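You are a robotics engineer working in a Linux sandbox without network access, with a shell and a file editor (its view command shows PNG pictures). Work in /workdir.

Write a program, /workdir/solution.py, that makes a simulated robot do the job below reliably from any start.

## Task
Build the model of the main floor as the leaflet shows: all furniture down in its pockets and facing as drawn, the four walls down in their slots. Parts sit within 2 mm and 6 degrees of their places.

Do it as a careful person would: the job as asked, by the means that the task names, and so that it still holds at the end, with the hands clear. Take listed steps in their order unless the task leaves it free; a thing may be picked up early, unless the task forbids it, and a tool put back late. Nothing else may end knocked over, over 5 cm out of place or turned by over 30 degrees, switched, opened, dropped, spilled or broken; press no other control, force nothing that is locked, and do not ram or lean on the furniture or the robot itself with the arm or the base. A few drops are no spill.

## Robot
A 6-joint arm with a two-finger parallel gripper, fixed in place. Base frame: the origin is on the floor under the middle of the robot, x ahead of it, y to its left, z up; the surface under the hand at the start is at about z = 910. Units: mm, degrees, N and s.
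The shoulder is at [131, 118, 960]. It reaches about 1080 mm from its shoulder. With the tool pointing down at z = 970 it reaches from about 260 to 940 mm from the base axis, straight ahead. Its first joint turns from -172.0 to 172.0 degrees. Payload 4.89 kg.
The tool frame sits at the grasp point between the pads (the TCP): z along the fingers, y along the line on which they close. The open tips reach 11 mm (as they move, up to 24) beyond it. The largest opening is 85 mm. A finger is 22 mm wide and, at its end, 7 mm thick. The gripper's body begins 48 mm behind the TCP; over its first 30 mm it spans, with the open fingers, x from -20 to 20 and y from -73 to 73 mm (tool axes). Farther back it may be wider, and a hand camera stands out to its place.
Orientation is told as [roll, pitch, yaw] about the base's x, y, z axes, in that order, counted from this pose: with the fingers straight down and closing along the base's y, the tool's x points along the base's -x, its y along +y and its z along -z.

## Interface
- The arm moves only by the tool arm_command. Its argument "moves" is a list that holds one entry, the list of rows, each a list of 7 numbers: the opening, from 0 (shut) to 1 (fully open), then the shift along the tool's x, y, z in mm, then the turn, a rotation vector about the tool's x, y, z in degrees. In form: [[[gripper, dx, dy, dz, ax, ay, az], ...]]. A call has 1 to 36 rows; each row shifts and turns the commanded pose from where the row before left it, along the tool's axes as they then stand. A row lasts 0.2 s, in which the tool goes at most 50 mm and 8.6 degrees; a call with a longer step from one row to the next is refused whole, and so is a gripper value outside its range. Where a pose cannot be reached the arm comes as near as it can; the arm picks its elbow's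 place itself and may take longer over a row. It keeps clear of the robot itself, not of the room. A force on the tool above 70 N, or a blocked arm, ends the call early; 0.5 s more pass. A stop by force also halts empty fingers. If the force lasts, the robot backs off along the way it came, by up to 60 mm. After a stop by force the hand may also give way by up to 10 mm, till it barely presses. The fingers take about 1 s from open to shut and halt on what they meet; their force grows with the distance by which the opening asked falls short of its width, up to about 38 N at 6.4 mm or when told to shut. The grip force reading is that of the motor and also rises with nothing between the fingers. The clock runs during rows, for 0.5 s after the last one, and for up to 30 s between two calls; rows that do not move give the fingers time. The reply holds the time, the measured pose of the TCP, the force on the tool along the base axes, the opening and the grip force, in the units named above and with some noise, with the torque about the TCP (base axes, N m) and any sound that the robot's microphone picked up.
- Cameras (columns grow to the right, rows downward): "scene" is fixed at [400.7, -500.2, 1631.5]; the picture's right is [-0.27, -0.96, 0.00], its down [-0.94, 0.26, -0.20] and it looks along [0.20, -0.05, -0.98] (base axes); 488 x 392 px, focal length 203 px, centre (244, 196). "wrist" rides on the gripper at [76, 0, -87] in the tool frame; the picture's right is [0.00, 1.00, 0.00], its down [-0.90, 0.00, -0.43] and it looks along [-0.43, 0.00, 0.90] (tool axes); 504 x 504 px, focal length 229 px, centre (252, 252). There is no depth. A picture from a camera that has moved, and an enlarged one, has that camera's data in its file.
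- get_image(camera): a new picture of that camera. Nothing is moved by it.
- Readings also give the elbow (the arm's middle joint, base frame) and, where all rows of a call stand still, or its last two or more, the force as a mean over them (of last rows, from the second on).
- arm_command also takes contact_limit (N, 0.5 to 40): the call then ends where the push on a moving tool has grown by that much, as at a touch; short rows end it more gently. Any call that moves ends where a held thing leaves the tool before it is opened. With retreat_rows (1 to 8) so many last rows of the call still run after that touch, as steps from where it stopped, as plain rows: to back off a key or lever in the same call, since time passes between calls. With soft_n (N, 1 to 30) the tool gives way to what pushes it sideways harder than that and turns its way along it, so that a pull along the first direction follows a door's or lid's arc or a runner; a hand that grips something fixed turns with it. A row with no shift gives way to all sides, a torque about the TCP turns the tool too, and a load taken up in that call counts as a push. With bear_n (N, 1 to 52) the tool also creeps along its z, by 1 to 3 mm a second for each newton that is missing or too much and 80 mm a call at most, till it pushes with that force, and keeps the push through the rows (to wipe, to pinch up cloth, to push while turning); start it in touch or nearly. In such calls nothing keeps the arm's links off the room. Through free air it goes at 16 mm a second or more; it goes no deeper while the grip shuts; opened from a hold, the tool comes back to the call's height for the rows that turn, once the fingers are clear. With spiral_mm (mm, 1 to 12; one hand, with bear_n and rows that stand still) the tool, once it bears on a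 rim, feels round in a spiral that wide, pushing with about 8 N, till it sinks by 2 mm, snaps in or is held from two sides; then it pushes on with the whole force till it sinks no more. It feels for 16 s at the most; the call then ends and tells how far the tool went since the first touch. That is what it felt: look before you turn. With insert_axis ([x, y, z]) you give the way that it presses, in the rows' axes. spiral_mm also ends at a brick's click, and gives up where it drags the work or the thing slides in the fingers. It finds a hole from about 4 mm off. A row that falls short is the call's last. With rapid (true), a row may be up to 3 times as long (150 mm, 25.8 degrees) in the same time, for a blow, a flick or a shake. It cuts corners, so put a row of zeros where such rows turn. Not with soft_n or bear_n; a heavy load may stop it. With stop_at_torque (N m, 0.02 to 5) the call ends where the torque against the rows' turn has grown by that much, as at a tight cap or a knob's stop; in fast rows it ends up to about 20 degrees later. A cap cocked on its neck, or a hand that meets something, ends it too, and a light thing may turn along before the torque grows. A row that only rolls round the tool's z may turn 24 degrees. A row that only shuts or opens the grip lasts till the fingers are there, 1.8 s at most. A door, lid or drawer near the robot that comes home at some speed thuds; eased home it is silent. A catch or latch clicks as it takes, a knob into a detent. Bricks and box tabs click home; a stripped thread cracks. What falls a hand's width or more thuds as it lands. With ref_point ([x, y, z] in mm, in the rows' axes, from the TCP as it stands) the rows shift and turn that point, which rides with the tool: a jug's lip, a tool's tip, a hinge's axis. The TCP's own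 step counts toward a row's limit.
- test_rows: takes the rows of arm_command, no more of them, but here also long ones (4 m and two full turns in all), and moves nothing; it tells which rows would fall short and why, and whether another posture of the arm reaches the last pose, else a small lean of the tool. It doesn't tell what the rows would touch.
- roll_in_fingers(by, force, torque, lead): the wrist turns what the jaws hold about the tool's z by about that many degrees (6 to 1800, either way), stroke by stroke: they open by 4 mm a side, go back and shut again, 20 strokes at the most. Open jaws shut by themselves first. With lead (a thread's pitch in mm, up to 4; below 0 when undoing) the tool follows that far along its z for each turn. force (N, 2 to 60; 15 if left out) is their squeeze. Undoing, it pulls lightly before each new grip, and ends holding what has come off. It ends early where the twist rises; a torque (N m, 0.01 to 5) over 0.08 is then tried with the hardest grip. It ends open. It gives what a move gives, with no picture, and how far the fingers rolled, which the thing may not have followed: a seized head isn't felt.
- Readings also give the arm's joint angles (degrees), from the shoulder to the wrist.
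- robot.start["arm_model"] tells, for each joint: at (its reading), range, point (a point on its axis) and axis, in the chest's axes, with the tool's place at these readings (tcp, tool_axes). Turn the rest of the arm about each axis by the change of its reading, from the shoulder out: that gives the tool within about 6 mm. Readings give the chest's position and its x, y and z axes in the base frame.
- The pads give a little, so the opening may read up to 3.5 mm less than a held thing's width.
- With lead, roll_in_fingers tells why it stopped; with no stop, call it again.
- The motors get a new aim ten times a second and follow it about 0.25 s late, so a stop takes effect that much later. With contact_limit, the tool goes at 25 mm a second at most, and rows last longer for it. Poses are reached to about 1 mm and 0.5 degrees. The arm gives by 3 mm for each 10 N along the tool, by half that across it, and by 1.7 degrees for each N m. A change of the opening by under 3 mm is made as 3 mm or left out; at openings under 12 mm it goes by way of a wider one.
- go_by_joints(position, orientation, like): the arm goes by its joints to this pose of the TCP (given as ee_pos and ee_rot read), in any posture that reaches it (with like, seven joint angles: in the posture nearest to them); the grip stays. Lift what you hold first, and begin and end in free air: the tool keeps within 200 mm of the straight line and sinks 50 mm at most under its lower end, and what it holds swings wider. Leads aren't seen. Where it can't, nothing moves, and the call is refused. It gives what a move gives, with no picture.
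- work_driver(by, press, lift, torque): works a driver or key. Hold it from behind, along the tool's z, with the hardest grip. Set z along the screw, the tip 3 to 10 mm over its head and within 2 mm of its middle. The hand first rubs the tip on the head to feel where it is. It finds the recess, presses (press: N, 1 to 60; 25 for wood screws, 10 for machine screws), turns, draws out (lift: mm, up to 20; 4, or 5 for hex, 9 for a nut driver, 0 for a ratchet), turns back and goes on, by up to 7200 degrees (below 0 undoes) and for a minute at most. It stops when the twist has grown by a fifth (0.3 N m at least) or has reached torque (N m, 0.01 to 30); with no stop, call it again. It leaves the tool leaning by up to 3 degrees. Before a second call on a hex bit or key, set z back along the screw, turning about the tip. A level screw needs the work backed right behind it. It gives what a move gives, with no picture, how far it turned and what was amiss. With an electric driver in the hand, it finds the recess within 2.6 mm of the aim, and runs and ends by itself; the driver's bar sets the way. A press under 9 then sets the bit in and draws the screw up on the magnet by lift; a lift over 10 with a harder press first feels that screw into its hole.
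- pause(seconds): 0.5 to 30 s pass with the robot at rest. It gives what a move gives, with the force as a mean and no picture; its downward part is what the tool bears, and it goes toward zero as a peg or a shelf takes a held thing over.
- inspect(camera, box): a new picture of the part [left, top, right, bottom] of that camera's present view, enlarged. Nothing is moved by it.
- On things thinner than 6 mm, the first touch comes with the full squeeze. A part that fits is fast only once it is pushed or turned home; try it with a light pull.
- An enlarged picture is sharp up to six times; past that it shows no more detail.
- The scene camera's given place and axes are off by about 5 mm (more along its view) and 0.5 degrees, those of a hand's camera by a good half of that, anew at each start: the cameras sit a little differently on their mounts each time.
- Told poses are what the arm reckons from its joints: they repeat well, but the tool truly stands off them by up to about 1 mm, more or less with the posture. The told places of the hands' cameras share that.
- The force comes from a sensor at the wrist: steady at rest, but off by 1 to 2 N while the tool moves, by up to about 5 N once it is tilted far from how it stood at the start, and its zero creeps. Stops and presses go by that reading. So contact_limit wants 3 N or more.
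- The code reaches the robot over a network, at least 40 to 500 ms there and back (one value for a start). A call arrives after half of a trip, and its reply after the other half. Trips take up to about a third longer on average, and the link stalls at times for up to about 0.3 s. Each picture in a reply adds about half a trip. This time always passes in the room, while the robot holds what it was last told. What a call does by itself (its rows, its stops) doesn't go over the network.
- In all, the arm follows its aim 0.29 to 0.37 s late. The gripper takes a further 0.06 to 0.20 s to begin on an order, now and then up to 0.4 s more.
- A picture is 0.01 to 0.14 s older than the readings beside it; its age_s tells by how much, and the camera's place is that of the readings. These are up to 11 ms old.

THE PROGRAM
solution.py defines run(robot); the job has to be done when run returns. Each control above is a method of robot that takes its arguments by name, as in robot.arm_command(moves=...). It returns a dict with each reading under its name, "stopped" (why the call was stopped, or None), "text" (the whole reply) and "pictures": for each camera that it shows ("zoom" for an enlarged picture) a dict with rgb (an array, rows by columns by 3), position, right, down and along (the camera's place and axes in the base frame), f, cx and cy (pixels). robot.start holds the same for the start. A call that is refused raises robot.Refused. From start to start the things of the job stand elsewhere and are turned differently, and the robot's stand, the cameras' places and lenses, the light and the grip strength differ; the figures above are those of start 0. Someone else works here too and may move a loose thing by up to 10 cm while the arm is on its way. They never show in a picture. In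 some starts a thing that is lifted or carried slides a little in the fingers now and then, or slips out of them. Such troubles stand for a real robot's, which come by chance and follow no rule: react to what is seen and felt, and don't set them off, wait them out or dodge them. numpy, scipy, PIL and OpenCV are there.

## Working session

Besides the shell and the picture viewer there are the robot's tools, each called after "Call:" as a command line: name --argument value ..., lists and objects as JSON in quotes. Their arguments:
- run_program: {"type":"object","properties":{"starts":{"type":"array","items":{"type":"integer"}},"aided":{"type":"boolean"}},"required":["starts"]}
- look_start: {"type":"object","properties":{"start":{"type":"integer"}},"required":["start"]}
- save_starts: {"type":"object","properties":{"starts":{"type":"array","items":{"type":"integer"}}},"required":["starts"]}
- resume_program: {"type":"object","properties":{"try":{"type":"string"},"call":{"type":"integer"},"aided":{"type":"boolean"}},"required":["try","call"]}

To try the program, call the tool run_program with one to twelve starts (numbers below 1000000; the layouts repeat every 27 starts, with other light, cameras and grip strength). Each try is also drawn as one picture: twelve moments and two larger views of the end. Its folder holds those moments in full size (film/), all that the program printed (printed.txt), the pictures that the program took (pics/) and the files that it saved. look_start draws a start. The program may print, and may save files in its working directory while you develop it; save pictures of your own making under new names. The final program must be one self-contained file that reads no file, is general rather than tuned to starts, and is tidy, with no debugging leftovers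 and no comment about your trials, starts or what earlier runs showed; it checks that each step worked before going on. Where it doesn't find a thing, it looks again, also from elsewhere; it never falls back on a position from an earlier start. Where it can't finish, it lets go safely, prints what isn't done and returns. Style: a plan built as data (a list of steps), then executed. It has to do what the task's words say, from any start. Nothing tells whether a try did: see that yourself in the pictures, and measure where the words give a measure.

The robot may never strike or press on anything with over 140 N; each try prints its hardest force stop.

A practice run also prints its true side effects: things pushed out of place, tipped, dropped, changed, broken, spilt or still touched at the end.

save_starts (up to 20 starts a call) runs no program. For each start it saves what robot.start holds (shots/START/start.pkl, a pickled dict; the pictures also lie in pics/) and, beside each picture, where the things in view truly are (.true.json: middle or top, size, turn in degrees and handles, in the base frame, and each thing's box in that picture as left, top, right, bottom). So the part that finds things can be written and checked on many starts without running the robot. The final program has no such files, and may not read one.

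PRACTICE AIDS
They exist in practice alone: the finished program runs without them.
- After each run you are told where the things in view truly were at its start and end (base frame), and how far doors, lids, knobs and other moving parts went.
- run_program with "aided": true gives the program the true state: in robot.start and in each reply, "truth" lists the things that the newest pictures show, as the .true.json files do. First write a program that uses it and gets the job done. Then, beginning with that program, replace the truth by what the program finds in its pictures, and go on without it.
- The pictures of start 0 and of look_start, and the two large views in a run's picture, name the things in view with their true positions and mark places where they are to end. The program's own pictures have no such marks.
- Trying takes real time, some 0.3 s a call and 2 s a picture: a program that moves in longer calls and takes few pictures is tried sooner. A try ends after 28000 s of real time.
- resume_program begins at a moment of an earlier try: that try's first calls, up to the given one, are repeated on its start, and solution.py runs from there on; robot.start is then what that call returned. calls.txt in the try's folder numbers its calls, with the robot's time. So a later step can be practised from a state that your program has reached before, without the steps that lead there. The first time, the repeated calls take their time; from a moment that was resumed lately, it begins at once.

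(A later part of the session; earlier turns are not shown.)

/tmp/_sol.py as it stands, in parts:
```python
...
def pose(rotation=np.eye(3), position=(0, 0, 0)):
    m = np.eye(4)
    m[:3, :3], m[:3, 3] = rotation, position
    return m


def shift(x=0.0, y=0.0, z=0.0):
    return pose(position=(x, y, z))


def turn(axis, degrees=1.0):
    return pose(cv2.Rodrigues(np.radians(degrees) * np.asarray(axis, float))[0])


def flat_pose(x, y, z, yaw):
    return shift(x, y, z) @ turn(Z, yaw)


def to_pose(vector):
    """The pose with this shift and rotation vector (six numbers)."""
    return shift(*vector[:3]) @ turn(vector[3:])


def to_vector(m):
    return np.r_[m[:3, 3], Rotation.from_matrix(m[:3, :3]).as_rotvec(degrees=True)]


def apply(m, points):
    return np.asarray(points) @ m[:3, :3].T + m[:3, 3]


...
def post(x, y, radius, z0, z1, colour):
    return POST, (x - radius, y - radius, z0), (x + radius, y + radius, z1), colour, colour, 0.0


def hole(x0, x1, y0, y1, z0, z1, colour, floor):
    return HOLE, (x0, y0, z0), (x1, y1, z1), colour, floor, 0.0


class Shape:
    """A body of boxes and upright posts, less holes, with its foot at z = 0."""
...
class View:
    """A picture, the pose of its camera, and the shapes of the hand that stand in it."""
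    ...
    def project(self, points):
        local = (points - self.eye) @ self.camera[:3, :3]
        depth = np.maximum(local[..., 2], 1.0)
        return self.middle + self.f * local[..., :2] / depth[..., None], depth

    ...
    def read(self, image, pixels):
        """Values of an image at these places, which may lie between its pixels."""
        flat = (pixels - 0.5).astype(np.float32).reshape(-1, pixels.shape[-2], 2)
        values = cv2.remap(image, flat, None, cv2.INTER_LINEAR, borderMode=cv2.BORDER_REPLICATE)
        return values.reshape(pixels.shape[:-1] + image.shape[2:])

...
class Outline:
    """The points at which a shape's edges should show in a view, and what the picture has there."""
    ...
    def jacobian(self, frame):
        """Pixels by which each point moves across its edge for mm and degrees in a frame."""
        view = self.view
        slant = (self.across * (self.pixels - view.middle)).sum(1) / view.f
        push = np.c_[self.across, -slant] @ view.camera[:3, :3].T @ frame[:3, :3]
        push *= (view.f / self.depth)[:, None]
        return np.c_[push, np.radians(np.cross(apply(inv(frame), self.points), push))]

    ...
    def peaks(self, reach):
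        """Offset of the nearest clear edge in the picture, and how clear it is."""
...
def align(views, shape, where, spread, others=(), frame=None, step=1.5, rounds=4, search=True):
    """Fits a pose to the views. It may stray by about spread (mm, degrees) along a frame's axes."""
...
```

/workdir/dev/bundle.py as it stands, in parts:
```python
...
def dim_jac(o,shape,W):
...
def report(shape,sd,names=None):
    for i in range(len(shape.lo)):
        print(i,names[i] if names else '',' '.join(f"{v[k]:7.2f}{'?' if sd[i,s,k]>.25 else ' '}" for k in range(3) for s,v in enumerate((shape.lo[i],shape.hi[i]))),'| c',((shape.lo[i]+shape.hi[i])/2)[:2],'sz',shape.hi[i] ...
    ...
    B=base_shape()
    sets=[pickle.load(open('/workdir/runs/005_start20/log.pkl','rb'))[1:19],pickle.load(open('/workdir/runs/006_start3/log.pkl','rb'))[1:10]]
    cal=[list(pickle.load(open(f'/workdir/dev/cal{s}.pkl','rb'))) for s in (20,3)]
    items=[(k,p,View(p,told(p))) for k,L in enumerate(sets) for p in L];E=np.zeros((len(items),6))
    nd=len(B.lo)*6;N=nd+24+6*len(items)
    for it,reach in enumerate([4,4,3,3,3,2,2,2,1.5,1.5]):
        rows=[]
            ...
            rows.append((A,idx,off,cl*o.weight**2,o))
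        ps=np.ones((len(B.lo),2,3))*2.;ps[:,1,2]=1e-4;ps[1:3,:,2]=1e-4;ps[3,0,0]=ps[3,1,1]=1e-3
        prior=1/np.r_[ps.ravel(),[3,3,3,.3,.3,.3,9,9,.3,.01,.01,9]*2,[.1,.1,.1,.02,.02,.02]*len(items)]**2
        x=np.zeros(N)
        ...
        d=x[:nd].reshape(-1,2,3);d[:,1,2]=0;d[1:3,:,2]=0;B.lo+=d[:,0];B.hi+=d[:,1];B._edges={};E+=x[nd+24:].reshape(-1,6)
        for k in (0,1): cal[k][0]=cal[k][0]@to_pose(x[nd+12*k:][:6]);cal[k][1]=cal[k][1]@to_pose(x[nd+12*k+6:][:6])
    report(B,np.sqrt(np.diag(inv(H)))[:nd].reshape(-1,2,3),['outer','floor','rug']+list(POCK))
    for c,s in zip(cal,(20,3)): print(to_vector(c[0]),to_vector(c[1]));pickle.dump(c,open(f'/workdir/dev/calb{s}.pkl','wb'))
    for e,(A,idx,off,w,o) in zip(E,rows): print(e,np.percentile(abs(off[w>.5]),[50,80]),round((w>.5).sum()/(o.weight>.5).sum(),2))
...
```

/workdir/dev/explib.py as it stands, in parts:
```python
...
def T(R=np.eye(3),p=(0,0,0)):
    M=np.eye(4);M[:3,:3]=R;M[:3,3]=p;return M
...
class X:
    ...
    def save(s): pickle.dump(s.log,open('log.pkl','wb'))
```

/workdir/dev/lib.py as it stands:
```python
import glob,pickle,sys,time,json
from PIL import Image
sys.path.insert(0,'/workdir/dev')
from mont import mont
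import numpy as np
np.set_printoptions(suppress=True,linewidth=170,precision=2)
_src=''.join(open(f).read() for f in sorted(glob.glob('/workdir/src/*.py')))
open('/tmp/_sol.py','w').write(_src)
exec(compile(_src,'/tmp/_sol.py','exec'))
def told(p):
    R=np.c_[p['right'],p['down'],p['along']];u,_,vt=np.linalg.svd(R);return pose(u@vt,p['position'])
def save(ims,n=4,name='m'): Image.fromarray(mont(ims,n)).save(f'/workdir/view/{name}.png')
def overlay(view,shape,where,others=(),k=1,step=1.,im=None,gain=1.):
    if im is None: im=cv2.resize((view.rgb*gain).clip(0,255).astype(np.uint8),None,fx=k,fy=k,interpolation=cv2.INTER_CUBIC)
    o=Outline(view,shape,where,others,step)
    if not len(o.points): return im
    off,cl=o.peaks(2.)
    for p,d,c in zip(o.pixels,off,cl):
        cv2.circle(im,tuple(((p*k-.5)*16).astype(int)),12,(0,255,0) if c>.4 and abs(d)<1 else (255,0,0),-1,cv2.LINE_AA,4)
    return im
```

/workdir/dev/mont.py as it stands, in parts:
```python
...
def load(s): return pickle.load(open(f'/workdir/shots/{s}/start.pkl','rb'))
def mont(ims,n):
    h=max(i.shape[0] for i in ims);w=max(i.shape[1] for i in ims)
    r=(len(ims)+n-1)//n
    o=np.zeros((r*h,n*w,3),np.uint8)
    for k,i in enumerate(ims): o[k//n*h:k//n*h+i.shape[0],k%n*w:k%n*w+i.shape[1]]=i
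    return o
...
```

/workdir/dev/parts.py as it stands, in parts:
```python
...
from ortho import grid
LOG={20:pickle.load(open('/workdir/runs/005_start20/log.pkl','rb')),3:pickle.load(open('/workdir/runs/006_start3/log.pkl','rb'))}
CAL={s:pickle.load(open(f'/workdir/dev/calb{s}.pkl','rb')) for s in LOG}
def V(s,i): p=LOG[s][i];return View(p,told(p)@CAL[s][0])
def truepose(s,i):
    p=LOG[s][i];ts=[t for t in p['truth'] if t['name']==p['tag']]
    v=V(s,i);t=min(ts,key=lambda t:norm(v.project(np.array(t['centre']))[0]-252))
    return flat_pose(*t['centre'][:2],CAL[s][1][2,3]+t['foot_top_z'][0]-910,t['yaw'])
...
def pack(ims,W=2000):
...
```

View /workdir/runs/007_start7/film.png

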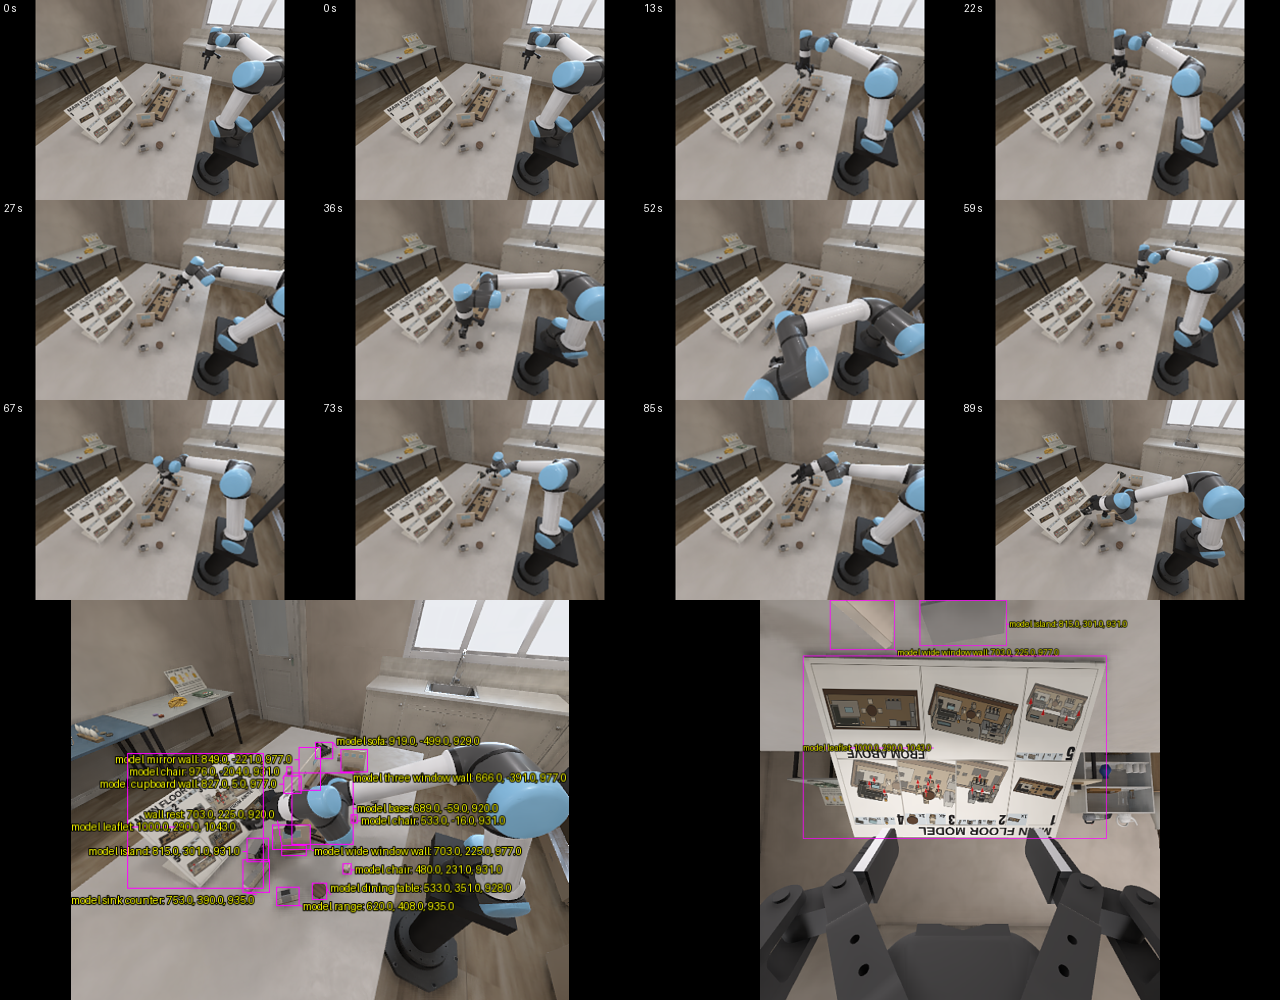

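```bash
cd /workdir; python3 -c "
import sys;sys.path.insert(0,'dev')
from mont import mont
import pickle,cv2,numpy as np
from PIL import Image
ims=[]
for s in range(27):
    p=pickle.load(open(f'shots/{s}/start.pkl','rb'))['pictures']['scene']
    im=cv2.resize(p['rgb'],(390,313),interpolation=cv2.INTER_AREA);cv2.putText(im,str(s),(3,14),0,.5,(255,255,0));ims.append(im)
Image.fromarray(mont(ims,5)).save('view/m.png')
"; cat dev/mont.py
```

```text
import sys,pickle,numpy as np,cv2
from PIL import Image
def load(s): return pickle.load(open(f'/workdir/shots/{s}/start.pkl','rb'))
def mont(ims,n):
    h=max(i.shape[0] for i in ims);w=max(i.shape[1] for i in ims)
    r=(len(ims)+n-1)//n
    o=np.zeros((r*h,n*w,3),np.uint8)
    for k,i in enumerate(ims): o[k//n*h:k//n*h+i.shape[0],k%n*w:k%n*w+i.shape[1]]=i
    return o
if __name__=='__main__':
    Image.fromarray(mont([load(s)['pictures']['scene']['rgb'] for s in range(12)],4)).save('/workdir/view/m.png')
```

View /workdir/view/m.png

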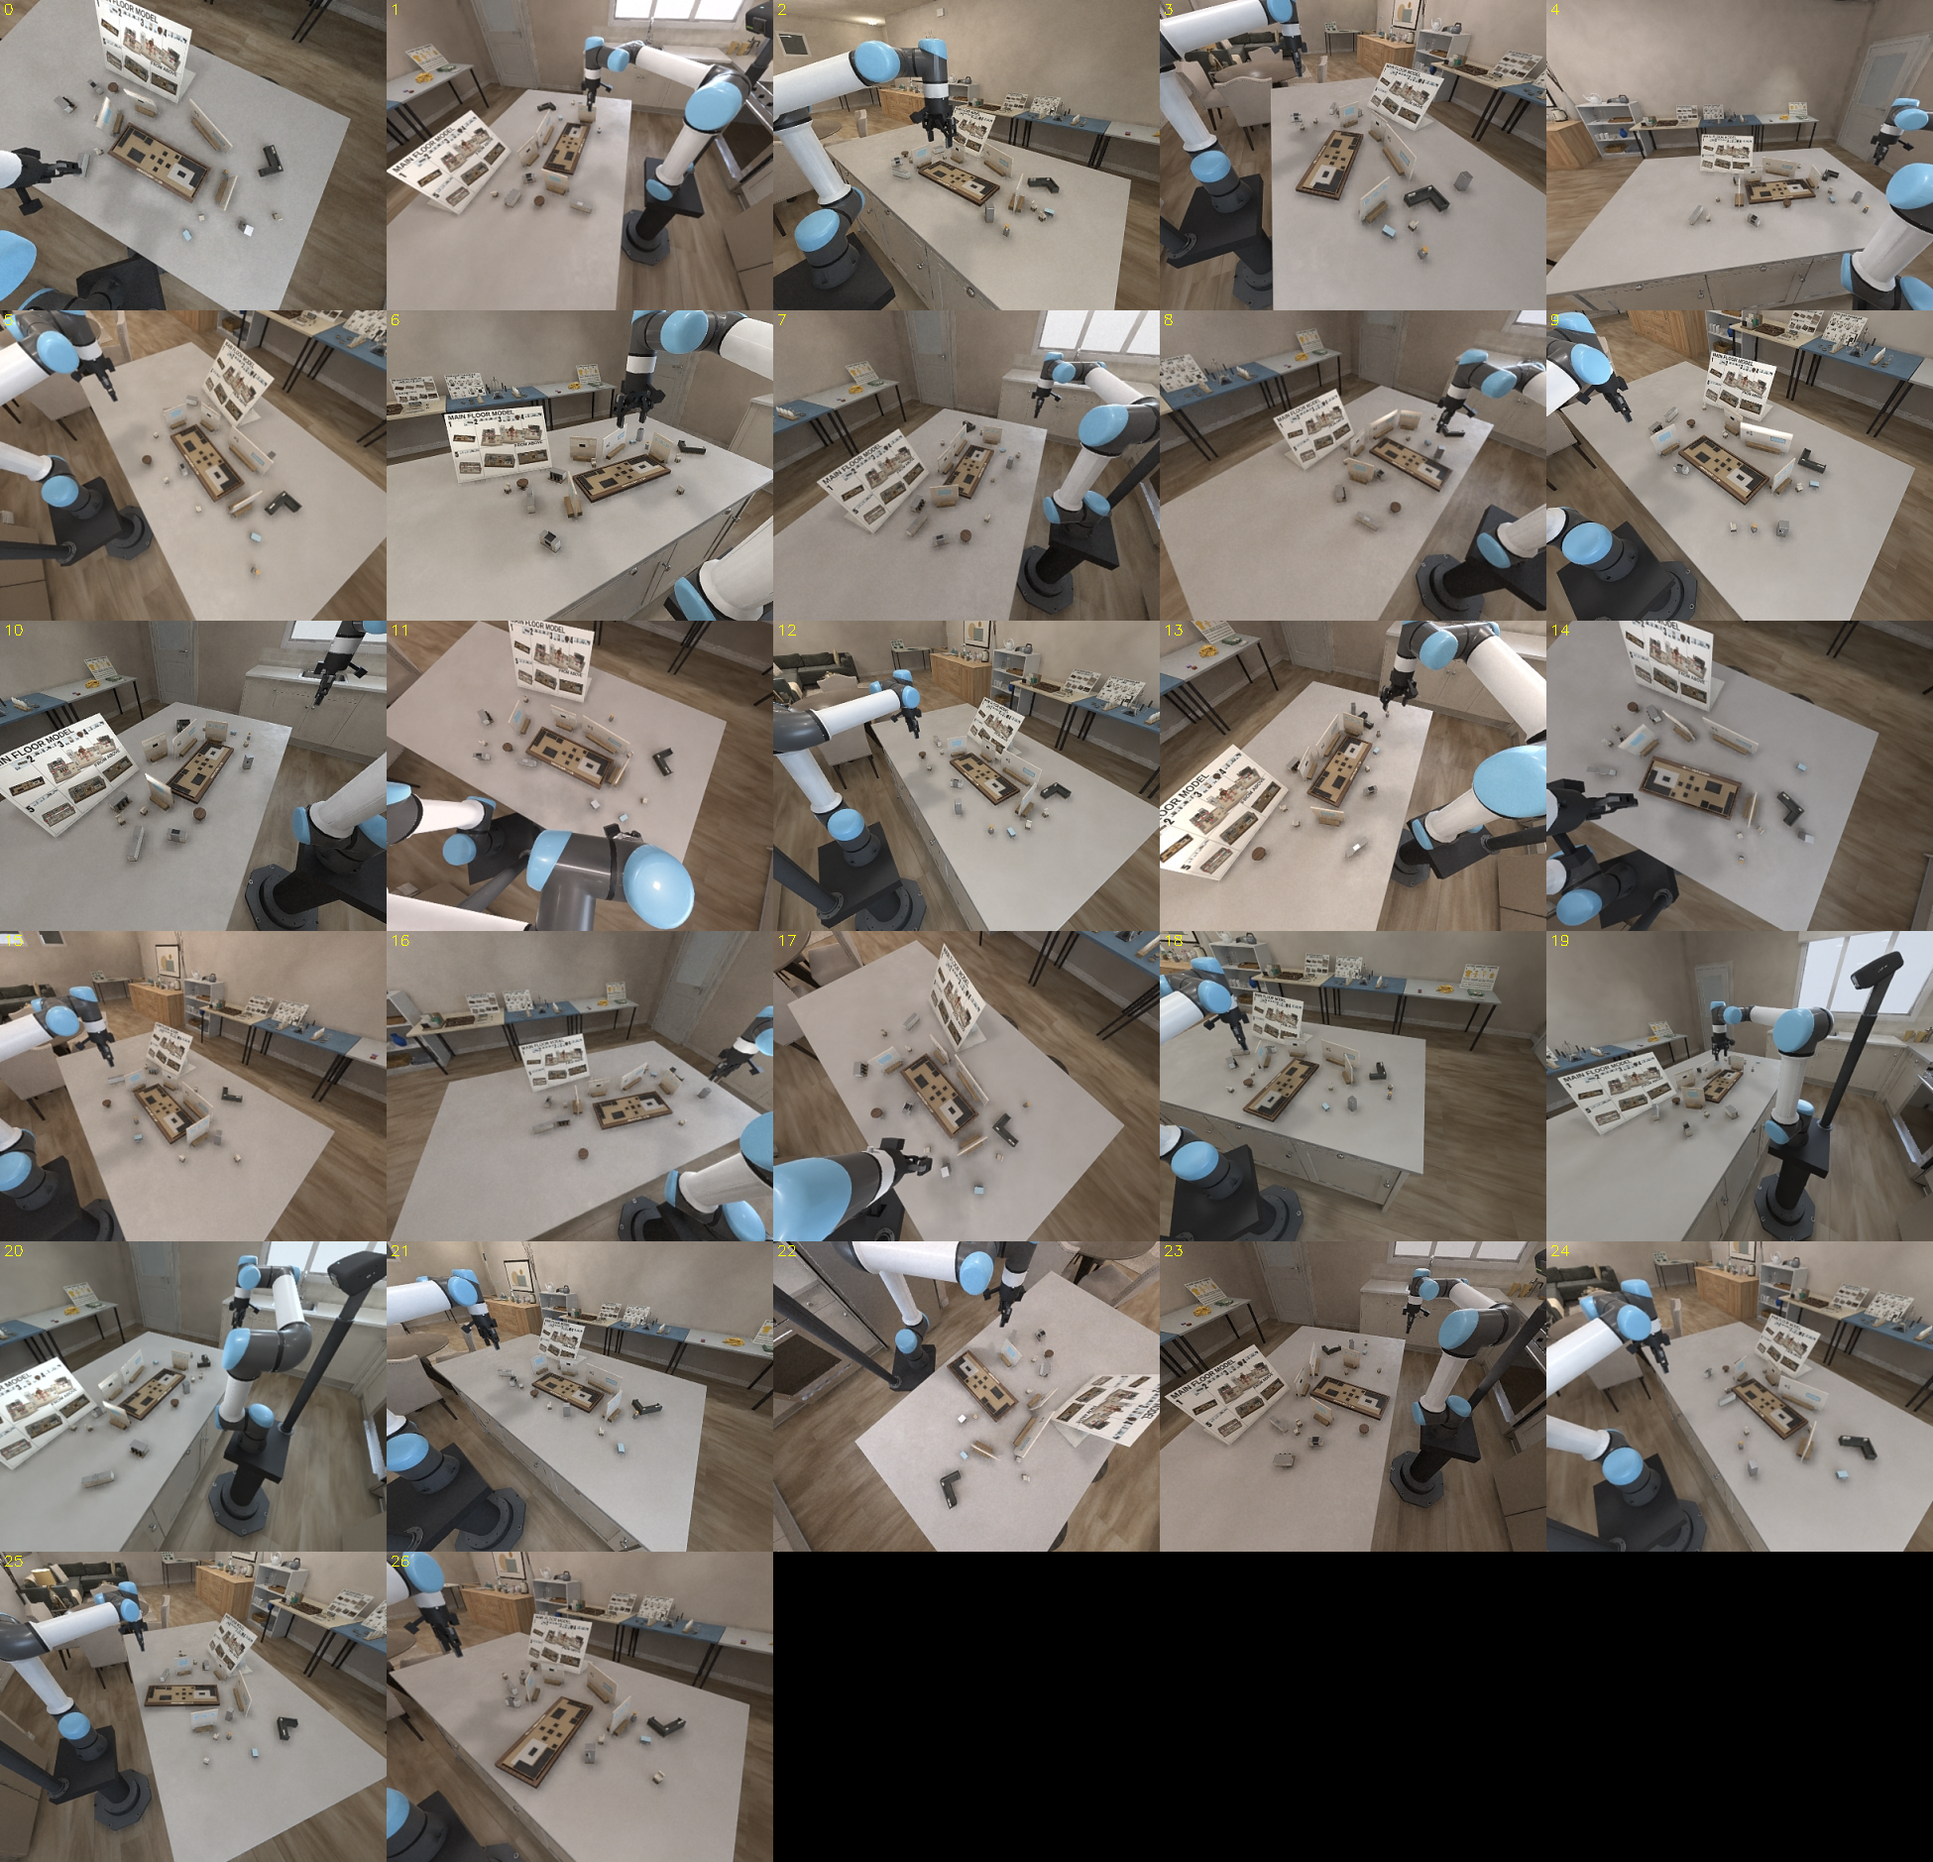

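```bash
cd /workdir; cat > dev/basem.py <<'E'
PK={'sink':(-188,18,24,102),'range':(-140,57,64,24),'fridge':(-87,54,34,30),'island':(-100,-29,72,46),'table':(8,1,24,24),
'cN':(8,41,20,20),'cS':(8,-39,20,20),'cW':(-32,1,20,20),'cE':(48,1,20,20),'lamp':(62,55,18,18),'sofaA':(139,51,122,36),'sofaB':(183,23,34,92),'coffee':(118,-1,36,22),
'sW':(-206,3,6,132),'sE':(206,3,6,132),'sN1':(-132,75,136,6),'sN2':(71,75,258,6)}
POCK={k:[x-a/2-.35,x+a/2+.35,y-b/2-.35,y+b/2+.35] for k,(x,y,a,b) in PK.items()}
def base_shape():
    return Shape(box(-218,218,-87,87,0,20,WALNUT_SIDE,WALNUT),box(-201,201,-65,71.5,20,20.002,FLOOR),box(68,190,-41,29,20,20.004,RUG),
      *[hole(*v,8 if k[0]=='s' and k[1] in 'WEN' else 14,20.006,*((SLOT,SLOT) if k[0]=='s' and k[1] in 'WEN' else (FLOOR_SIDE,FELT))) for k,v in POCK.items()])
E
cat > dev/cal7.py <<'E'
exec(open('/workdir/dev/bundle.py').read().split("if __name__")[0])
exec(open('/workdir/dev/basem.py').read())
B=base_shape()
def calibrate(L,W,C=np.eye(4)):
    vs=[View(p,told(p)) for p in L]
    ms=[align([v],B,W,[4,4,5,.001,.001,.7],step=2.5,frame=W@shift(0,0,20)) for v in vs]
    print([round(m.support,2) for m in ms])
    ms=[align([v],B,m.pose,[2,2,3,.5,.5,.3],frame=m.pose@shift(0,0,20),search=False,rounds=8) for v,m in zip(vs,ms)]
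    print([round(m.support,2) for m in ms])
    def res(x,show=False):
        out=[x[:3]/3,x[3:6]/.3,x[8:9]/.5];Mb=W@shift(*x[6:9])@turn(Z,x[9])
        for p,m in zip(L,ms):
            C=told(p);e=to_vector(inv(C@to_pose(x[:6])@inv(C)@m.pose@shift(0,0,20))@Mb@shift(0,0,20))
            S=inv(m.information+np.eye(6)*1e-3)+np.diag([.25,.25,.25,.04,.04,.04])**2
            out.append(np.linalg.solve(np.linalg.cholesky(S),e))
            if show: print(round(m.support,2),e,np.sqrt(np.diag(inv(m.information))))
        return np.hstack(out)
    r=least_squares(res,np.zeros(10),loss='soft_l1');res(r.x,True);print('cal',r.x,np.sqrt(np.diag(inv(r.jac.T@r.jac))))
    return [to_pose(r.x[:6]),W@shift(*r.x[6:9])@turn(Z,r.x[9])]
t=time.time()
L=pickle.load(open('/workdir/runs/007_start7/log.pkl','rb'))
c=calibrate(L[1:7],flat_pose(689,-59,910,-88));pickle.dump(c,open('/workdir/dev/calb7.pkl','wb'));print(time.time()-t)
for s,r,sl,W in ((20,'005_start20',slice(1,19),flat_pose(668,26,910,-91)),(3,'006_start3',slice(1,10),flat_pose(535,-25,910,-124))):
    c=calibrate(pickle.load(open(f'/workdir/runs/{r}/log.pkl','rb'))[sl],W)
    print([to_vector(a) for a in pickle.load(open(f'/workdir/dev/calb{s}.pkl','rb'))],to_vector(c[1]))
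E
python3 dev/cal7.py
```

```text
[np.float64(0.78), np.float64(0.85), np.float64(0.83), np.float64(0.81), np.float64(0.88), np.float64(0.85)]
[np.float64(0.78), np.float64(0.85), np.float64(0.84), np.float64(0.83), np.float64(0.88), np.float64(0.87)]
0.78 [-0.43  0.13 -0.05  0.07  0.05  0.01] [0.05 0.02 0.1  0.1  0.03 0.01]
0.85 [-0.01  0.13 -0.08  0.04  0.01 -0.  ] [0.05 0.03 0.1  0.09 0.04 0.01]
0.84 [-0.07 -0.05 -0.11  0.08  0.14  0.02] [0.05 0.03 0.09 0.1  0.04 0.01]
0.83 [ 0.   -0.2  -0.01  0.1   0.05 -0.  ] [0.04 0.03 0.06 0.05 0.03 0.01]
0.88 [ 0.2  -0.06  0.22  0.02  0.04  0.01] [0.05 0.06 0.06 0.03 0.02 0.02]
0.87 [ 0.3  -0.01 -0.06  0.08 -0.   -0.01] [0.06 0.03 0.06 0.06 0.02 0.01]
cal [-0.89  0.78  1.03  0.17 -0.21  0.05  1.08 -0.07  0.58 -0.27] [0.45 0.36 0.47 0.03 0.09 0.12 0.14 0.13 0.54 0.14]
3.578099012374878
[np.float64(0.82), np.float64(0.83), np.float64(0.85), np.float64(0.79), np.float64(0.83), np.float64(0.7), np.float64(0.94), np.float64(0.8), np.float64(0.89), np.float64(0.72), np.float64(0.93), np.float64(0.75), np.float64(0.87), np.float64(0.75), np.float64(0.87), np.float64(0.92), np.float64(0.68), np.float64(0.87)]
[np.float64(0.82), np.float64(0.83), np.float64(0.85), np.float64(0.79), np.float64(0.83), np.float64(0.7), np.float64(0.94), np.float64(0.8), np.float64(0.9), np.float64(0.72), np.float64(0.95), np.float64(0.76), np.float64(0.89), np.float64(0.76), np.float64(0.88), np.float64(0.95), np.float64(0.68), np.float64(0.9)]
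0.82 [ 0.15  0.11 -0.01  0.1  -0.01 -0.01] [0.07 0.03 0.08 0.09 0.04 0.01]
0.83 [-0.01  0.   -0.05 -0.1  -0.05 -0.01] [0.06 0.04 0.1  0.12 0.04 0.01]
0.85 [ 0.05 -0.22  0.15  0.19 -0.07 -0.  ] [0.05 0.04 0.09 0.12 0.04 0.01]
0.79 [ 0.05  0.07 -0.07 -0.08 -0.13 -0.  ] [0.05 0.03 0.07 0.06 0.03 0.02]
0.83 [-0.03  0.11 -0.01  0.04 -0.12  0.04] [0.05 0.03 0.06 0.06 0.03 0.01]
0.7 [ 0.16 -0.04  0.07  0.05  0.01  0.01] [0.07 0.04 0.06 0.05 0.03 0.02]
0.94 [-0.03  0.1  -0.27 -0.01  0.06 -0.03] [0.04 0.08 0.33 0.16 0.11 0.02]
0.8 [-0.   -0.16  0.44 -0.06 -0.15  0.02] [0.04 0.08 0.36 0.14 0.12 0.03]
0.9 [-0.19 -0.02 -0.11 -0.2  -0.12  0.03] [0.04 0.03 0.14 0.18 0.12 0.02]
0.72 [ 0.01  0.06  0.64 -0.14 -0.28 -0.02] [0.05 0.04 0.24 0.16 0.17 0.03]
0.95 [ 0.07  0.06 -0.18 -0.2  -0.04 -0.01] [0.03 0.03 0.12 0.13 0.1  0.02]
0.76 [-0.01 -0.19  0.27 -0.18 -0.02 -0.  ] [0.03 0.03 0.2  0.14 0.14 0.02]
0.89 [-0.06  0.06 -0.37 -0.14 -0.11 -0.  ] [0.03 0.06 0.31 0.13 0.12 0.02]
0.76 [ 0.12 -0.03  0.07 -0.09  0.03 -0.01] [0.04 0.07 0.41 0.13 0.13 0.02]
0.88 [-0.15 -0.03 -0.09  0.04  0.07 -0.  ] [0.05 0.09 0.2  0.04 0.05 0.02]
0.95 [ 0.04  0.07  0.07  0.04 -0.08 -0.05] [0.05 0.08 0.17 0.06 0.05 0.03]
0.68 [-3.28  0.04 -0.2   0.06  0.04  0.05] [0.13 0.12 0.25 0.09 0.08 0.06]
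0.9 [ 0.06  0.21 -0.25  0.05 -0.05 -0.02] [0.03 0.07 0.11 0.05 0.04 0.02]
cal [-1.23 -1.22  6.13  0.14 -0.04 -0.29 -1.09  0.4   0.08  0.34] [0.15 0.27 0.47 0.03 0.03 0.03 0.09 0.09 0.51 0.03]
[array([-1.41, -1.22,  6.19,  0.15, -0.01, -0.27]), array([667.67,  26.17, 910.07,   0.02,   0.03, -90.66])] [668.42  27.09 910.08  -0.    -0.   -90.66]
[np.float64(0.79), np.float64(0.91), np.float64(0.85), np.float64(0.78), np.float64(0.82), np.float64(0.71), np.float64(0.85), np.float64(0.84), np.float64(0.86)]
[np.float64(0.81), np.float64(0.91), np.float64(0.87), np.float64(0.78), np.float64(0.82), np.float64(0.75), np.float64(0.88), np.float64(0.84), np.float64(0.87)]
0.81 [ 0.    0.17  0.02 -0.06 -0.03 -0.01] [0.05 0.03 0.06 0.07 0.03 0.01]
0.91 [ 0.35  0.08  0.06 -0.18 -0.08  0.  ] [0.04 0.03 0.06 0.08 0.03 0.01]
0.87 [-0.   -0.21 -0.   -0.16 -0.11  0.01] [0.04 0.03 0.07 0.09 0.03 0.01]
0.78 [ 0.11 -0.15  0.19 -0.16 -0.11  0.01] [0.05 0.03 0.09 0.06 0.04 0.01]
0.82 [-0.18 -0.02  0.17 -0.11 -0.13 -0.  ] [0.05 0.03 0.08 0.09 0.03 0.01]
0.75 [-0.4   0.36 -0.28 -0.07 -0.04 -0.01] [0.04 0.03 0.06 0.04 0.02 0.02]
0.88 [-0.06 -0.25 -0.69 -0.06 -0.07 -0.02] [0.06 0.06 0.09 0.04 0.02 0.02]
0.84 [-0.06  0.01 -0.02 -0.16  0.02  0.01] [0.07 0.04 0.09 0.05 0.02 0.01]
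0.87 [ 0.06  0.08  0.   -0.08 -0.03 -0.01] [0.05 0.03 0.05 0.07 0.02 0.01]
cal [ 0.25  1.31 -1.32  0.14 -0.39  0.13 -1.19  0.82  0.34 -0.49] [0.33 0.31 0.38 0.03 0.07 0.1  0.12 0.1  0.42 0.12]
[array([-0.06,  1.42, -1.79,  0.12, -0.32,  0.01]), array([ 535.12,  -24.83,  910.87,    0.13,   -0.1 , -124.35])] [ 536.35  -24.48  910.34   -0.     -0.   -124.49]
```

```bash
cd /workdir; cat >> dev/cal7.py <<'E'
    pickle.dump(c,open(f'/workdir/dev/calc{s}.pkl','wb'))
E
python3 dev/cal7.py >/dev/null; cp dev/calb7.pkl dev/calc7.pkl
sed -e "s#'rb'))\[1:10\]\]#'rb'))[1:10],pickle.load(open('/workdir/runs/007_start7/log.pkl','rb'))[1:7]]#" -e "s#dev/cal{s}.pkl','rb'))) for s in (20,3)#dev/calc{s}.pkl','rb'))) for s in (20,3,7)#" -e 's/nd+24/nd+36/g; s/nd+30+6/nd+42+6/; s/N=nd+24/N=nd+36/; s/.01,.01,9\]\*2/.01,.01,9]*3/; s/for k in (0,1)/for k in (0,1,2)/; s/zip(cal,(20,3))/zip(cal,(20,3,7))/; s/\[4,4,3,3,3,2,2,2,1.5,1.5\]/[3,2,2,2,1.5,1.5]/; s/ps\[3,0,0\]=ps\[3,1,1\]=1e-3/ps[7]=np.minimum(ps[7],.02)/' dev/bundle.py > dev/bundle3.py; python3 dev/bundle3.py | head -60
```

```text
0 outer -217.96   217.99   -87.02    87.03     1.19    20.00  | c [0.02 0.01] sz [435.95 174.05  18.81]
1 floor -201.07   201.09   -65.04    71.54    20.00    20.00  | c [0.01 3.25] sz [402.16 136.58   0.  ]
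2 rug   67.99   190.06   -41.04    29.01    20.00    20.00  | c [129.03  -6.01] sz [122.07  70.05   0.  ]
3 sink -200.34  -175.62   -33.37    69.31    14.24    20.01  | c [-187.98   17.97] sz [ 24.72 102.69   5.76]
4 range -172.36  -107.63    44.68    69.33    14.21    20.01  | c [-139.99   57.  ] sz [64.73 24.65  5.79]
5 fridge -104.38   -69.63    38.67    69.30    14.21    20.01  | c [-87.01  53.98] sz [34.76 30.63  5.8 ]
6 island -136.40   -63.62   -52.34    -5.61    14.15    20.01  | c [-100.01  -28.97] sz [72.78 46.73  5.85]
7 table   -4.40    20.40   -11.37    13.37    14.05    20.01  | c [8. 1.] sz [24.81 24.75  5.96]
8 cN   -2.37    18.40    30.65    51.36    14.20    20.01  | c [ 8.02 41.  ] sz [20.77 20.71  5.8 ]
9 cS   -2.38    18.40   -49.33   -28.64    14.25    20.01  | c [  8.01 -38.98] sz [20.78 20.69  5.75]
10 cW  -42.39   -21.62    -9.39    11.37    14.25    20.01  | c [-32.01   0.99] sz [20.77 20.75  5.76]
11 cE   37.64    58.40    -9.38    11.36    14.30    20.01  | c [48.02  0.99] sz [20.76 20.74  5.7 ]
12 lamp   52.67    71.38    45.62    64.34    14.27    20.01  | c [62.03 54.98] sz [18.72 18.72  5.73]
13 sofaA   77.65   200.36    32.64    69.30    14.25    20.01  | c [139.    50.97] sz [122.71  36.66   5.76]
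14 sofaB  165.67   200.37   -23.36    69.29    14.28    20.01  | c [183.02  22.96] sz [34.7  92.65  5.73]
15 coffee   99.66   136.38   -12.37    10.34    14.22    20.01  | c [118.02  -1.02] sz [36.72 22.7   5.79]
16 sW -209.22  -202.67   -63.30    69.26     8.75    20.01  | c [-205.94    2.98] sz [  6.56 132.56  11.26]
17 sE  202.73   209.26   -63.28    69.20     8.57    20.01  | c [205.99   2.96] sz [  6.53 132.48  11.44]
18 sN1 -200.25   -63.68    71.55    78.24     8.56    20.01  | c [-131.97   74.89] sz [136.57   6.69  11.44]
19 sN2  -58.31   200.28    71.55    78.22     8.66    20.01  | c [70.99 74.89] sz [258.59   6.67  11.35]
[-1.41 -1.22  6.17  0.14 -0.01 -0.27] [668.46  27.03 910.07   0.03   0.03 -90.66]
[-0.05  1.43 -1.81  0.12 -0.32  0.03] [ 536.25  -24.54  910.88    0.11   -0.08 -124.37]
[-0.69  1.67  0.36  0.24 -0.24  0.05] [688.95 -60.07 911.44  -0.08  -0.01 -88.28]
[-0.06  0.02  0.06 -0.01 -0.02 -0.  ] [0.2  0.37] 0.9
[ 0.01 -0.02  0.02  0.01  0.    0.  ] [0.13 0.32] 0.9
[-0.06  0.07 -0.07 -0.01 -0.02  0.  ] [0.13 0.31] 0.92
[ 0.02 -0.05 -0.    0.01  0.02  0.02] [0.13 0.28] 0.84
[ 0.03 -0.03 -0.    0.    0.03 -0.01] [0.12 0.27] 0.88
[-0.05 -0.02 -0.12 -0.   -0.01  0.  ] [0.23 0.44] 0.82
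[ 0.04  0.11  0.05 -0.02  0.    0.01] [0.09 0.26] 0.99
[ 0.   -0.12 -0.09  0.02 -0.   -0.  ] [0.15 0.33] 0.88
[ 0.12  0.   -0.06  0.    0.02 -0.  ] [0.09 0.19] 0.95
[-0.02  0.06 -0.06 -0.01 -0.   -0.  ] [0.14 0.32] 0.83
[-0.03  0.03  0.   -0.   -0.01  0.  ] [0.08 0.21] 1.0
[ 0.01 -0.14 -0.01  0.02  0.    0.  ] [0.14 0.35] 0.93
[ 0.03  0.01  0.06 -0.    0.   -0.  ] [0.11 0.28] 0.94
[-0.08 -0.12  0.12  0.01 -0.01 -0.  ] [0.14 0.32] 0.85
[ 0.09  0.07 -0.08 -0.03  0.01  0.  ] [0.13 0.28] 0.94
[-0.05  0.08  0.01 -0.01 -0.01  0.  ] [0.1  0.25] 1.0
[ 0.05  0.03  0.1   0.01  0.01 -0.01] [0.1  0.25] 0.98
[-0.05  0.02  0.08  0.   -0.02 -0.01] [0.14 0.3 ] 0.98
[-0.03 -0.   -0.03  0.   -0.01 -0.01] [0.07 0.16] 0.87
[ 0.09 -0.08 -0.21  0.04  0.03  0.01] [0.08 0.2 ] 0.96
[-0.1  -0.03 -0.04  0.   -0.03 -0.02] [0.09 0.19] 0.92
[ 0.03  0.1  -0.05 -0.03  0.01  0.  ] [0.08 0.26] 0.85
[-0.04  0.04 -0.21 -0.01 -0.01  0.01] [0.1  0.25] 0.86
[-0.02  0.15  0.32 -0.01 -0.    0.  ] [0.11 0.28] 0.82
[ 0.07 -0.25  0.22  0.04 -0.    0.03] [0.1  0.25] 0.93
[ 0.02  0.05  0.04 -0.03  0.02 -0.02] [0.1  0.26] 0.91
[-0.02  0.03 -0.04  0.   -0.01  0.  ] [0.08 0.17] 0.93
[ 0.15 -0.01  0.01  0.    0.04  0.01] [0.07 0.22] 0.83
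[-0.05 -0.04  0.02  0.01 -0.01  0.  ] [0.08 0.25] 0.91
[-0.03 -0.07  0.02  0.03 -0.01 -0.01] [0.08 0.26] 0.91
[ 0.05  0.05  0.04 -0.01  0.01  0.01] [0.06 0.15] 0.85
[-0.1   0.11 -0.04 -0.03 -0.02 -0.01] [0.07 0.21] 0.95
[-0.02 -0.04 -0.06  0.   -0.01 -0.  ] [0.09 0.27] 0.92
```

```bash
cd /workdir; cat > src/30_models.py <<'E'


# Colours are ratios to the table top's red, green and blue. Metal mirrors what is around it.
METAL = (np.nan,) * 3
WOOD, WOOD_TOP = (0.60, 0.50, 0.35), (0.85, 0.70, 0.47)
WALNUT, WALNUT_SIDE = (0.68, 0.54, 0.44), (0.50, 0.38, 0.30)
FLOOR, FLOOR_SIDE, RUG = (0.98, 0.87, 0.63), (0.48, 0.42, 0.32), (1.08, 1.06, 1.04)
FELT, SLOT, BLACK = (0.32, 0.33, 0.33), (0.16, 0.14, 0.12), (0.18, 0.19, 0.19)
CREAM, CREAM_TOP, STONE = (1.05, 1.03, 0.96), (1.28, 1.26, 1.18), (0.85, 0.87, 0.89)
CLOTH, CLOTH_TOP = (0.26, 0.29, 0.29), (0.34, 0.37, 0.36)
GLASS, AMBER, WHITE = (0.85, 1.10, 1.30), (1.25, 1.03, 0.58), (1.25, 1.28, 1.28)
PLASTER, PLASTER_TOP, GREY = (0.95, 0.91, 0.83), (1.25, 1.20, 1.10), (0.7, 0.72, 0.74)
E
cat > dev/pm.py <<'E'
def plinth(a,b): return box(-a/2,a/2,-b/2,b/2,0,6,WOOD,WOOD_TOP)
def dec(x0,x1,z0,z1,y,c,t=.002): return box(x0,x1,y-t,y,z0,z1,c)
PM={
'sink counter':lambda:Shape(plinth(102,24),box(-51,51,-12,12,6,40,CREAM),box(-51,51,-12,12,40,42,STONE),box(-16,8.5,-8,6,42,42.3,METAL),post(-4,8.7,1.1,42,51,METAL)),
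'range':lambda:Shape(plinth(64,24),box(-32,-12,-12,12,6,40,CREAM),box(18,32,-12,12,6,40,CREAM),box(-32,-12,-12,12,40,42,STONE),box(18,32,-12,12,40,42,STONE),box(-12,18,-12,12,6,42,METAL),box(-11,17,-10.5,9.5,42,42.3,BLACK),box(-12,18,9.5,12,42,51,METAL),dec(-8,14,18,32,-12,BLACK,.2)),
'fridge':lambda:Shape(plinth(34,30),box(-16.7,16.7,-13,15,6,75,METAL,bevel=.8),dec(-12.5,-5.5,42,56,-13,BLACK,.2),dec(-2,-1.2,8,73,-13,BLACK,.2),box(-4.5,-3.3,-15,-13,30,64,METAL),box(-.5,.8,-15,-13,30,64,METAL)),
'island':lambda:Shape(plinth(72,46),box(-32,32,-5,21,6,40,CREAM),box(-35,35,-11,22,40,42,STONE),*[post(x,-16,4.5,6,28,BLACK) for x in (-20,0,20)],*[post(x,-16,6,28,31,BLACK) for x in (-20,0,20)]),
'chair':lambda:Shape(plinth(20,20),box(-10,10,-10,10,17,25,CREAM,CREAM_TOP,1),box(-10,10,6,10,25,42,CREAM,CREAM_TOP,1),*[box(x-1.5,x+1.5,y-1.5,y+1.5,6,17,BLACK) for x in (-8,8) for y in (-8,8)]),
'lamp table':lambda:Shape(plinth(18,18),box(-9,9,-9,9,6,24,METAL),post(0,0,1.5,24,37,METAL),post(0,0,7,37,47,AMBER)),
'dining table':lambda:Shape(plinth(24,24),post(0,0,24,28,36,WALNUT),post(0,0,9,6,7,BLACK),post(0,0,5,7,28,BLACK)),
'sofa':lambda:Shape(box(-61,61,10,46,0,6,WOOD,WOOD_TOP),box(27,61,-46,10,0,6,WOOD,WOOD_TOP),box(-61,61,10,46,6,24,CLOTH,CLOTH_TOP,1),box(27,61,-46,10,6,24,CLOTH,CLOTH_TOP,1),
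  box(-61,61,38,46,24,38,CLOTH,CLOTH_TOP,1),box(53,61,-46,38,24,38,CLOTH,CLOTH_TOP,1),box(-61,-55,10,38,24,33,CLOTH,CLOTH_TOP,1),box(27,53,-46,-40,24,33,CLOTH,CLOTH_TOP,1),
  *[box(x-6,x+6,34,38,24,36,CREAM,CREAM_TOP,1) for x in (-48,-31,43)]),
'coffee table':lambda:Shape(plinth(36,22),box(-18,18,-11,11,20,22,GLASS),box(-18,18,-11,11,11,12.5,METAL),*[box(x-1.25,x+1.25,y-1.25,y+1.25,6,20,METAL) for x in (-16.75,16.75) for y in (-9.75,9.75)]),
'wide window wall':lambda:Shape(box(-66,66,-3,3,0,122,PLASTER,PLASTER_TOP),box(-32,32,-3.2,3.2,62,102,GLASS)),
'three window wall':lambda:Shape(box(-66,66,-3,3,0,122,PLASTER,PLASTER_TOP),*[box(x-11,x+11,-3.2,3.2,81,101,GLASS) for x in (-40,0,40)]),
'cupboard wall':lambda:Shape(box(-68,68,-3,3,0,122,PLASTER,PLASTER_TOP),dec(-67,28,68,106,-3,WHITE,.2),dec(-18,12,68,84,-3.2,BLACK,.2),dec(32,66,86,110,-3,WHITE,.2)),
'mirror wall':lambda:Shape(box(-129,129,-3,3,0,122,PLASTER,PLASTER_TOP)),
}
E
python3 - <<'E'
s=open('/workdir/dev/parts.py').read()
s=s.replace("3:pickle.load(open('/workdir/runs/006_start3/log.pkl','rb'))}","3:pickle.load(open('/workdir/runs/006_start3/log.pkl','rb')),7:pickle.load(open('/workdir/runs/007_start7/log.pkl','rb'))}")
open('/workdir/dev/parts.py','w').write(s)
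E
cat > dev/fitp.py <<'E'
exec(open('/workdir/dev/parts.py').read());exec(open('/workdir/dev/pm.py').read())
SETS={'sink counter':[(20,range(19,24))],'fridge':[(20,range(24,29))],'island':[(20,range(29,32)),(3,[15])],'dining table':[(20,range(32,37)),(7,range(7,11))],'chair':[(20,range(37,41))],'sofa':[(20,range(41,46))],
'lamp table':[(20,range(46,50)),(7,[13])],'range':[(3,[10,12,13,14])],'coffee table':[(7,[11,12])],'wide window wall':[(20,range(50,54)),(3,range(31,34))],'three window wall':[(3,range(34,37))],'cupboard wall':[(3,[29,30])],'mirror wall':[(7,[15])]}
def fit(name,S=None,free=True):
    S=S or PM[name]();items=[];Ws=[]
    for k,(s,idx) in enumerate(SETS[name]):
        idx=list(idx);vs=[V(s,i) for i in idx];W=truepose(s,idx[0])
        W=align(vs,S,W,[1.2,1.2,.5,.001,.001,.7],step=1.).pose;Ws.append(W)
        items+=[(k,v.camera.copy(),v) for v in vs]
    E=np.zeros((len(items),6));nd=len(S.lo)*6;ns=len(Ws);N=nd+6*ns+6*len(items);lo0,hi0=S.lo.copy(),S.hi.copy()
    for reach in [5,5,4,4,3,3,2,2]:
        rows=[]
        for j,(k,C,v) in enumerate(items):
            v.camera=C@to_pose(E[j]);W=Ws[k];o=Outline(v,S,W,(),.5);off,cl=o.peaks(reach)
            rows.append((np.c_[dim_jac(o,S,W),o.jacobian(W),-o.jacobian(v.camera)],np.r_[:nd,nd+6*k:nd+6*k+6,nd+6*ns+6*j:nd+6*ns+6*j+6],off,cl*o.weight*.3))
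        ps=np.ones((len(S.lo),2,3))*(1. if free else 1e-3);ps[0]=.01
        prior=1/np.r_[ps.ravel(),[3,3,1,.01,.01,3]*ns,[.15,.15,.15,.03,.03,.03]*len(items)]**2
        x=np.zeros(N)
        for tol in (reach,reach*.6,reach*.4):
            H=np.diag(prior);g=np.zeros(N);g[nd+6*ns:]=-prior[nd+6*ns:]*E.ravel();g[:nd]=-prior[:nd]*np.stack([S.lo-lo0,S.hi-hi0],1).ravel()
            for A,idx,off,w in rows:
                t=w/(1+((off-A@x[idx])/tol)**2)**2;H[np.ix_(idx,idx)]+=A.T@(A*t[:,None]);g[idx]+=A.T@(t*off)
            x=np.linalg.solve(H,g)
        d=x[:nd].reshape(-1,2,3);S.lo+=d[:,0];S.hi+=d[:,1];S.hi=np.maximum(S.hi,S.lo+.002);S._edges={};E+=x[nd+6*ns:].reshape(-1,6)
        Ws=[W@to_pose(x[nd+6*k:][:6]) for k,W in enumerate(Ws)]
    print('==',name,[to_vector(inv(truepose(s,list(i)[0]))@W) for (s,i),W in zip(SETS[name],Ws)])
    if free: report(S,np.sqrt(np.diag(inv(H)))[:nd].reshape(-1,2,3))
    return S,[(v,Ws[k]) for k,C,v in items]
def crop(v,S,W,size=660):
    uv=v.project(apply(W,S.corners))[0];lo,hi=uv.min(0)-10,uv.max(0)+10;k=size/(hi-lo).max()
    im=overlay(v,S,W,k=k,step=1.2,gain=1.3);lo=np.maximum(lo*k,0).astype(int);hi=(hi*k).astype(int)
    return im[lo[1]:hi[1],lo[0]:hi[0]]
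if __name__=='__main__':
    ims=[]
    for n in SETS:
        if any(n.startswith(a) for a in sys.argv[1:]):
            S,vw=fit(n);ims+=[crop(v,S,W) for v,W in vw]
    pack(ims)
E
python3 dev/fitp.py sink range fridge
```

```text
== sink counter [array([-0.42, -0.32, -0.12, -0.01,  0.01, -0.02])]
0   -51.00    51.00   -12.00    12.00    -0.00     6.00  | c [ 0. -0.] sz [102.  24.   6.]
1   -50.92    50.95   -11.43    11.95     5.71?   40.09  | c [0.02 0.26] sz [101.86  23.38  34.38]
2   -50.99    51.02   -11.91    11.96    40.02    42.19  | c [0.01 0.03] sz [102.02  23.87   2.17]
3   -16.07     8.07    -8.12     6.00    42.57?   42.87? | c [-4.   -1.06] sz [24.14 14.12  0.3 ]
4    -4.96?   -3.05?    8.03?    9.93?   42.34    50.87  | c [-4.01  8.98] sz [1.91 1.91 8.53]
== fridge [array([ 0.56,  0.24, -0.16,  0.01, -0.02,  0.15])]
0   -17.00    17.00   -15.00    15.00     0.00     6.00  | c [0. 0.] sz [34. 30.  6.]
1   -17.01    16.99   -13.40    14.86     6.30    74.85  | c [-0.01  0.73] sz [33.99 28.26 68.55]
2   -12.50?   -5.50?  -13.20?  -13.00?   42.00?   56.00? | c [ -9.  -13.1] sz [ 7.   0.2 14. ]
3    -2.00?   -1.20?  -13.20?  -13.00?    8.00?   73.00? | c [ -1.6 -13.1] sz [ 0.8  0.2 65. ]
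4    -4.71    -3.39   -15.08   -13.50    29.93?   64.33  | c [ -4.05 -14.29] sz [ 1.32  1.58 34.4 ]
5    -0.95     0.64   -15.07   -13.00?   30.00?   64.52? | c [ -0.15 -14.03] sz [ 1.59  2.07 34.52]
== range [array([-0.73,  0.92, -0.33,  0.02, -0.  ,  0.34])]
0   -32.00    32.00   -12.00    12.00    -0.00     6.00  | c [0. 0.] sz [64. 24.  6.]
1   -31.88   -12.12   -11.88    11.90     6.00?   40.02  | c [-22.     0.01] sz [19.76 23.79 34.02]
2    17.84?   31.67   -11.75    11.80     5.95?   40.01  | c [24.75  0.02] sz [13.82 23.55 34.05]
3   -31.96   -12.15   -12.07    11.83    40.08    42.24  | c [-22.05  -0.12] sz [19.81 23.9   2.16]
4    17.80    31.94   -12.05    11.86    40.06    42.23  | c [24.87 -0.09] sz [14.15 23.9   2.17]
5   -11.79    18.12   -12.11    11.92     6.04    41.53  | c [ 3.16 -0.09] sz [29.91 24.03 35.49]
6   -12.07    17.14   -11.07     9.50?   42.00    42.35  | c [ 2.54 -0.79] sz [29.21 20.57  0.35]
7   -11.95    17.82     8.93    11.78    42.04    50.76  | c [ 2.93 10.35] sz [29.78  2.85  8.72]
8    -8.03?   14.00?  -12.20?  -12.00?   18.00?   32.70? | c [  2.99 -12.1 ] sz [22.03  0.2  14.7 ]
```

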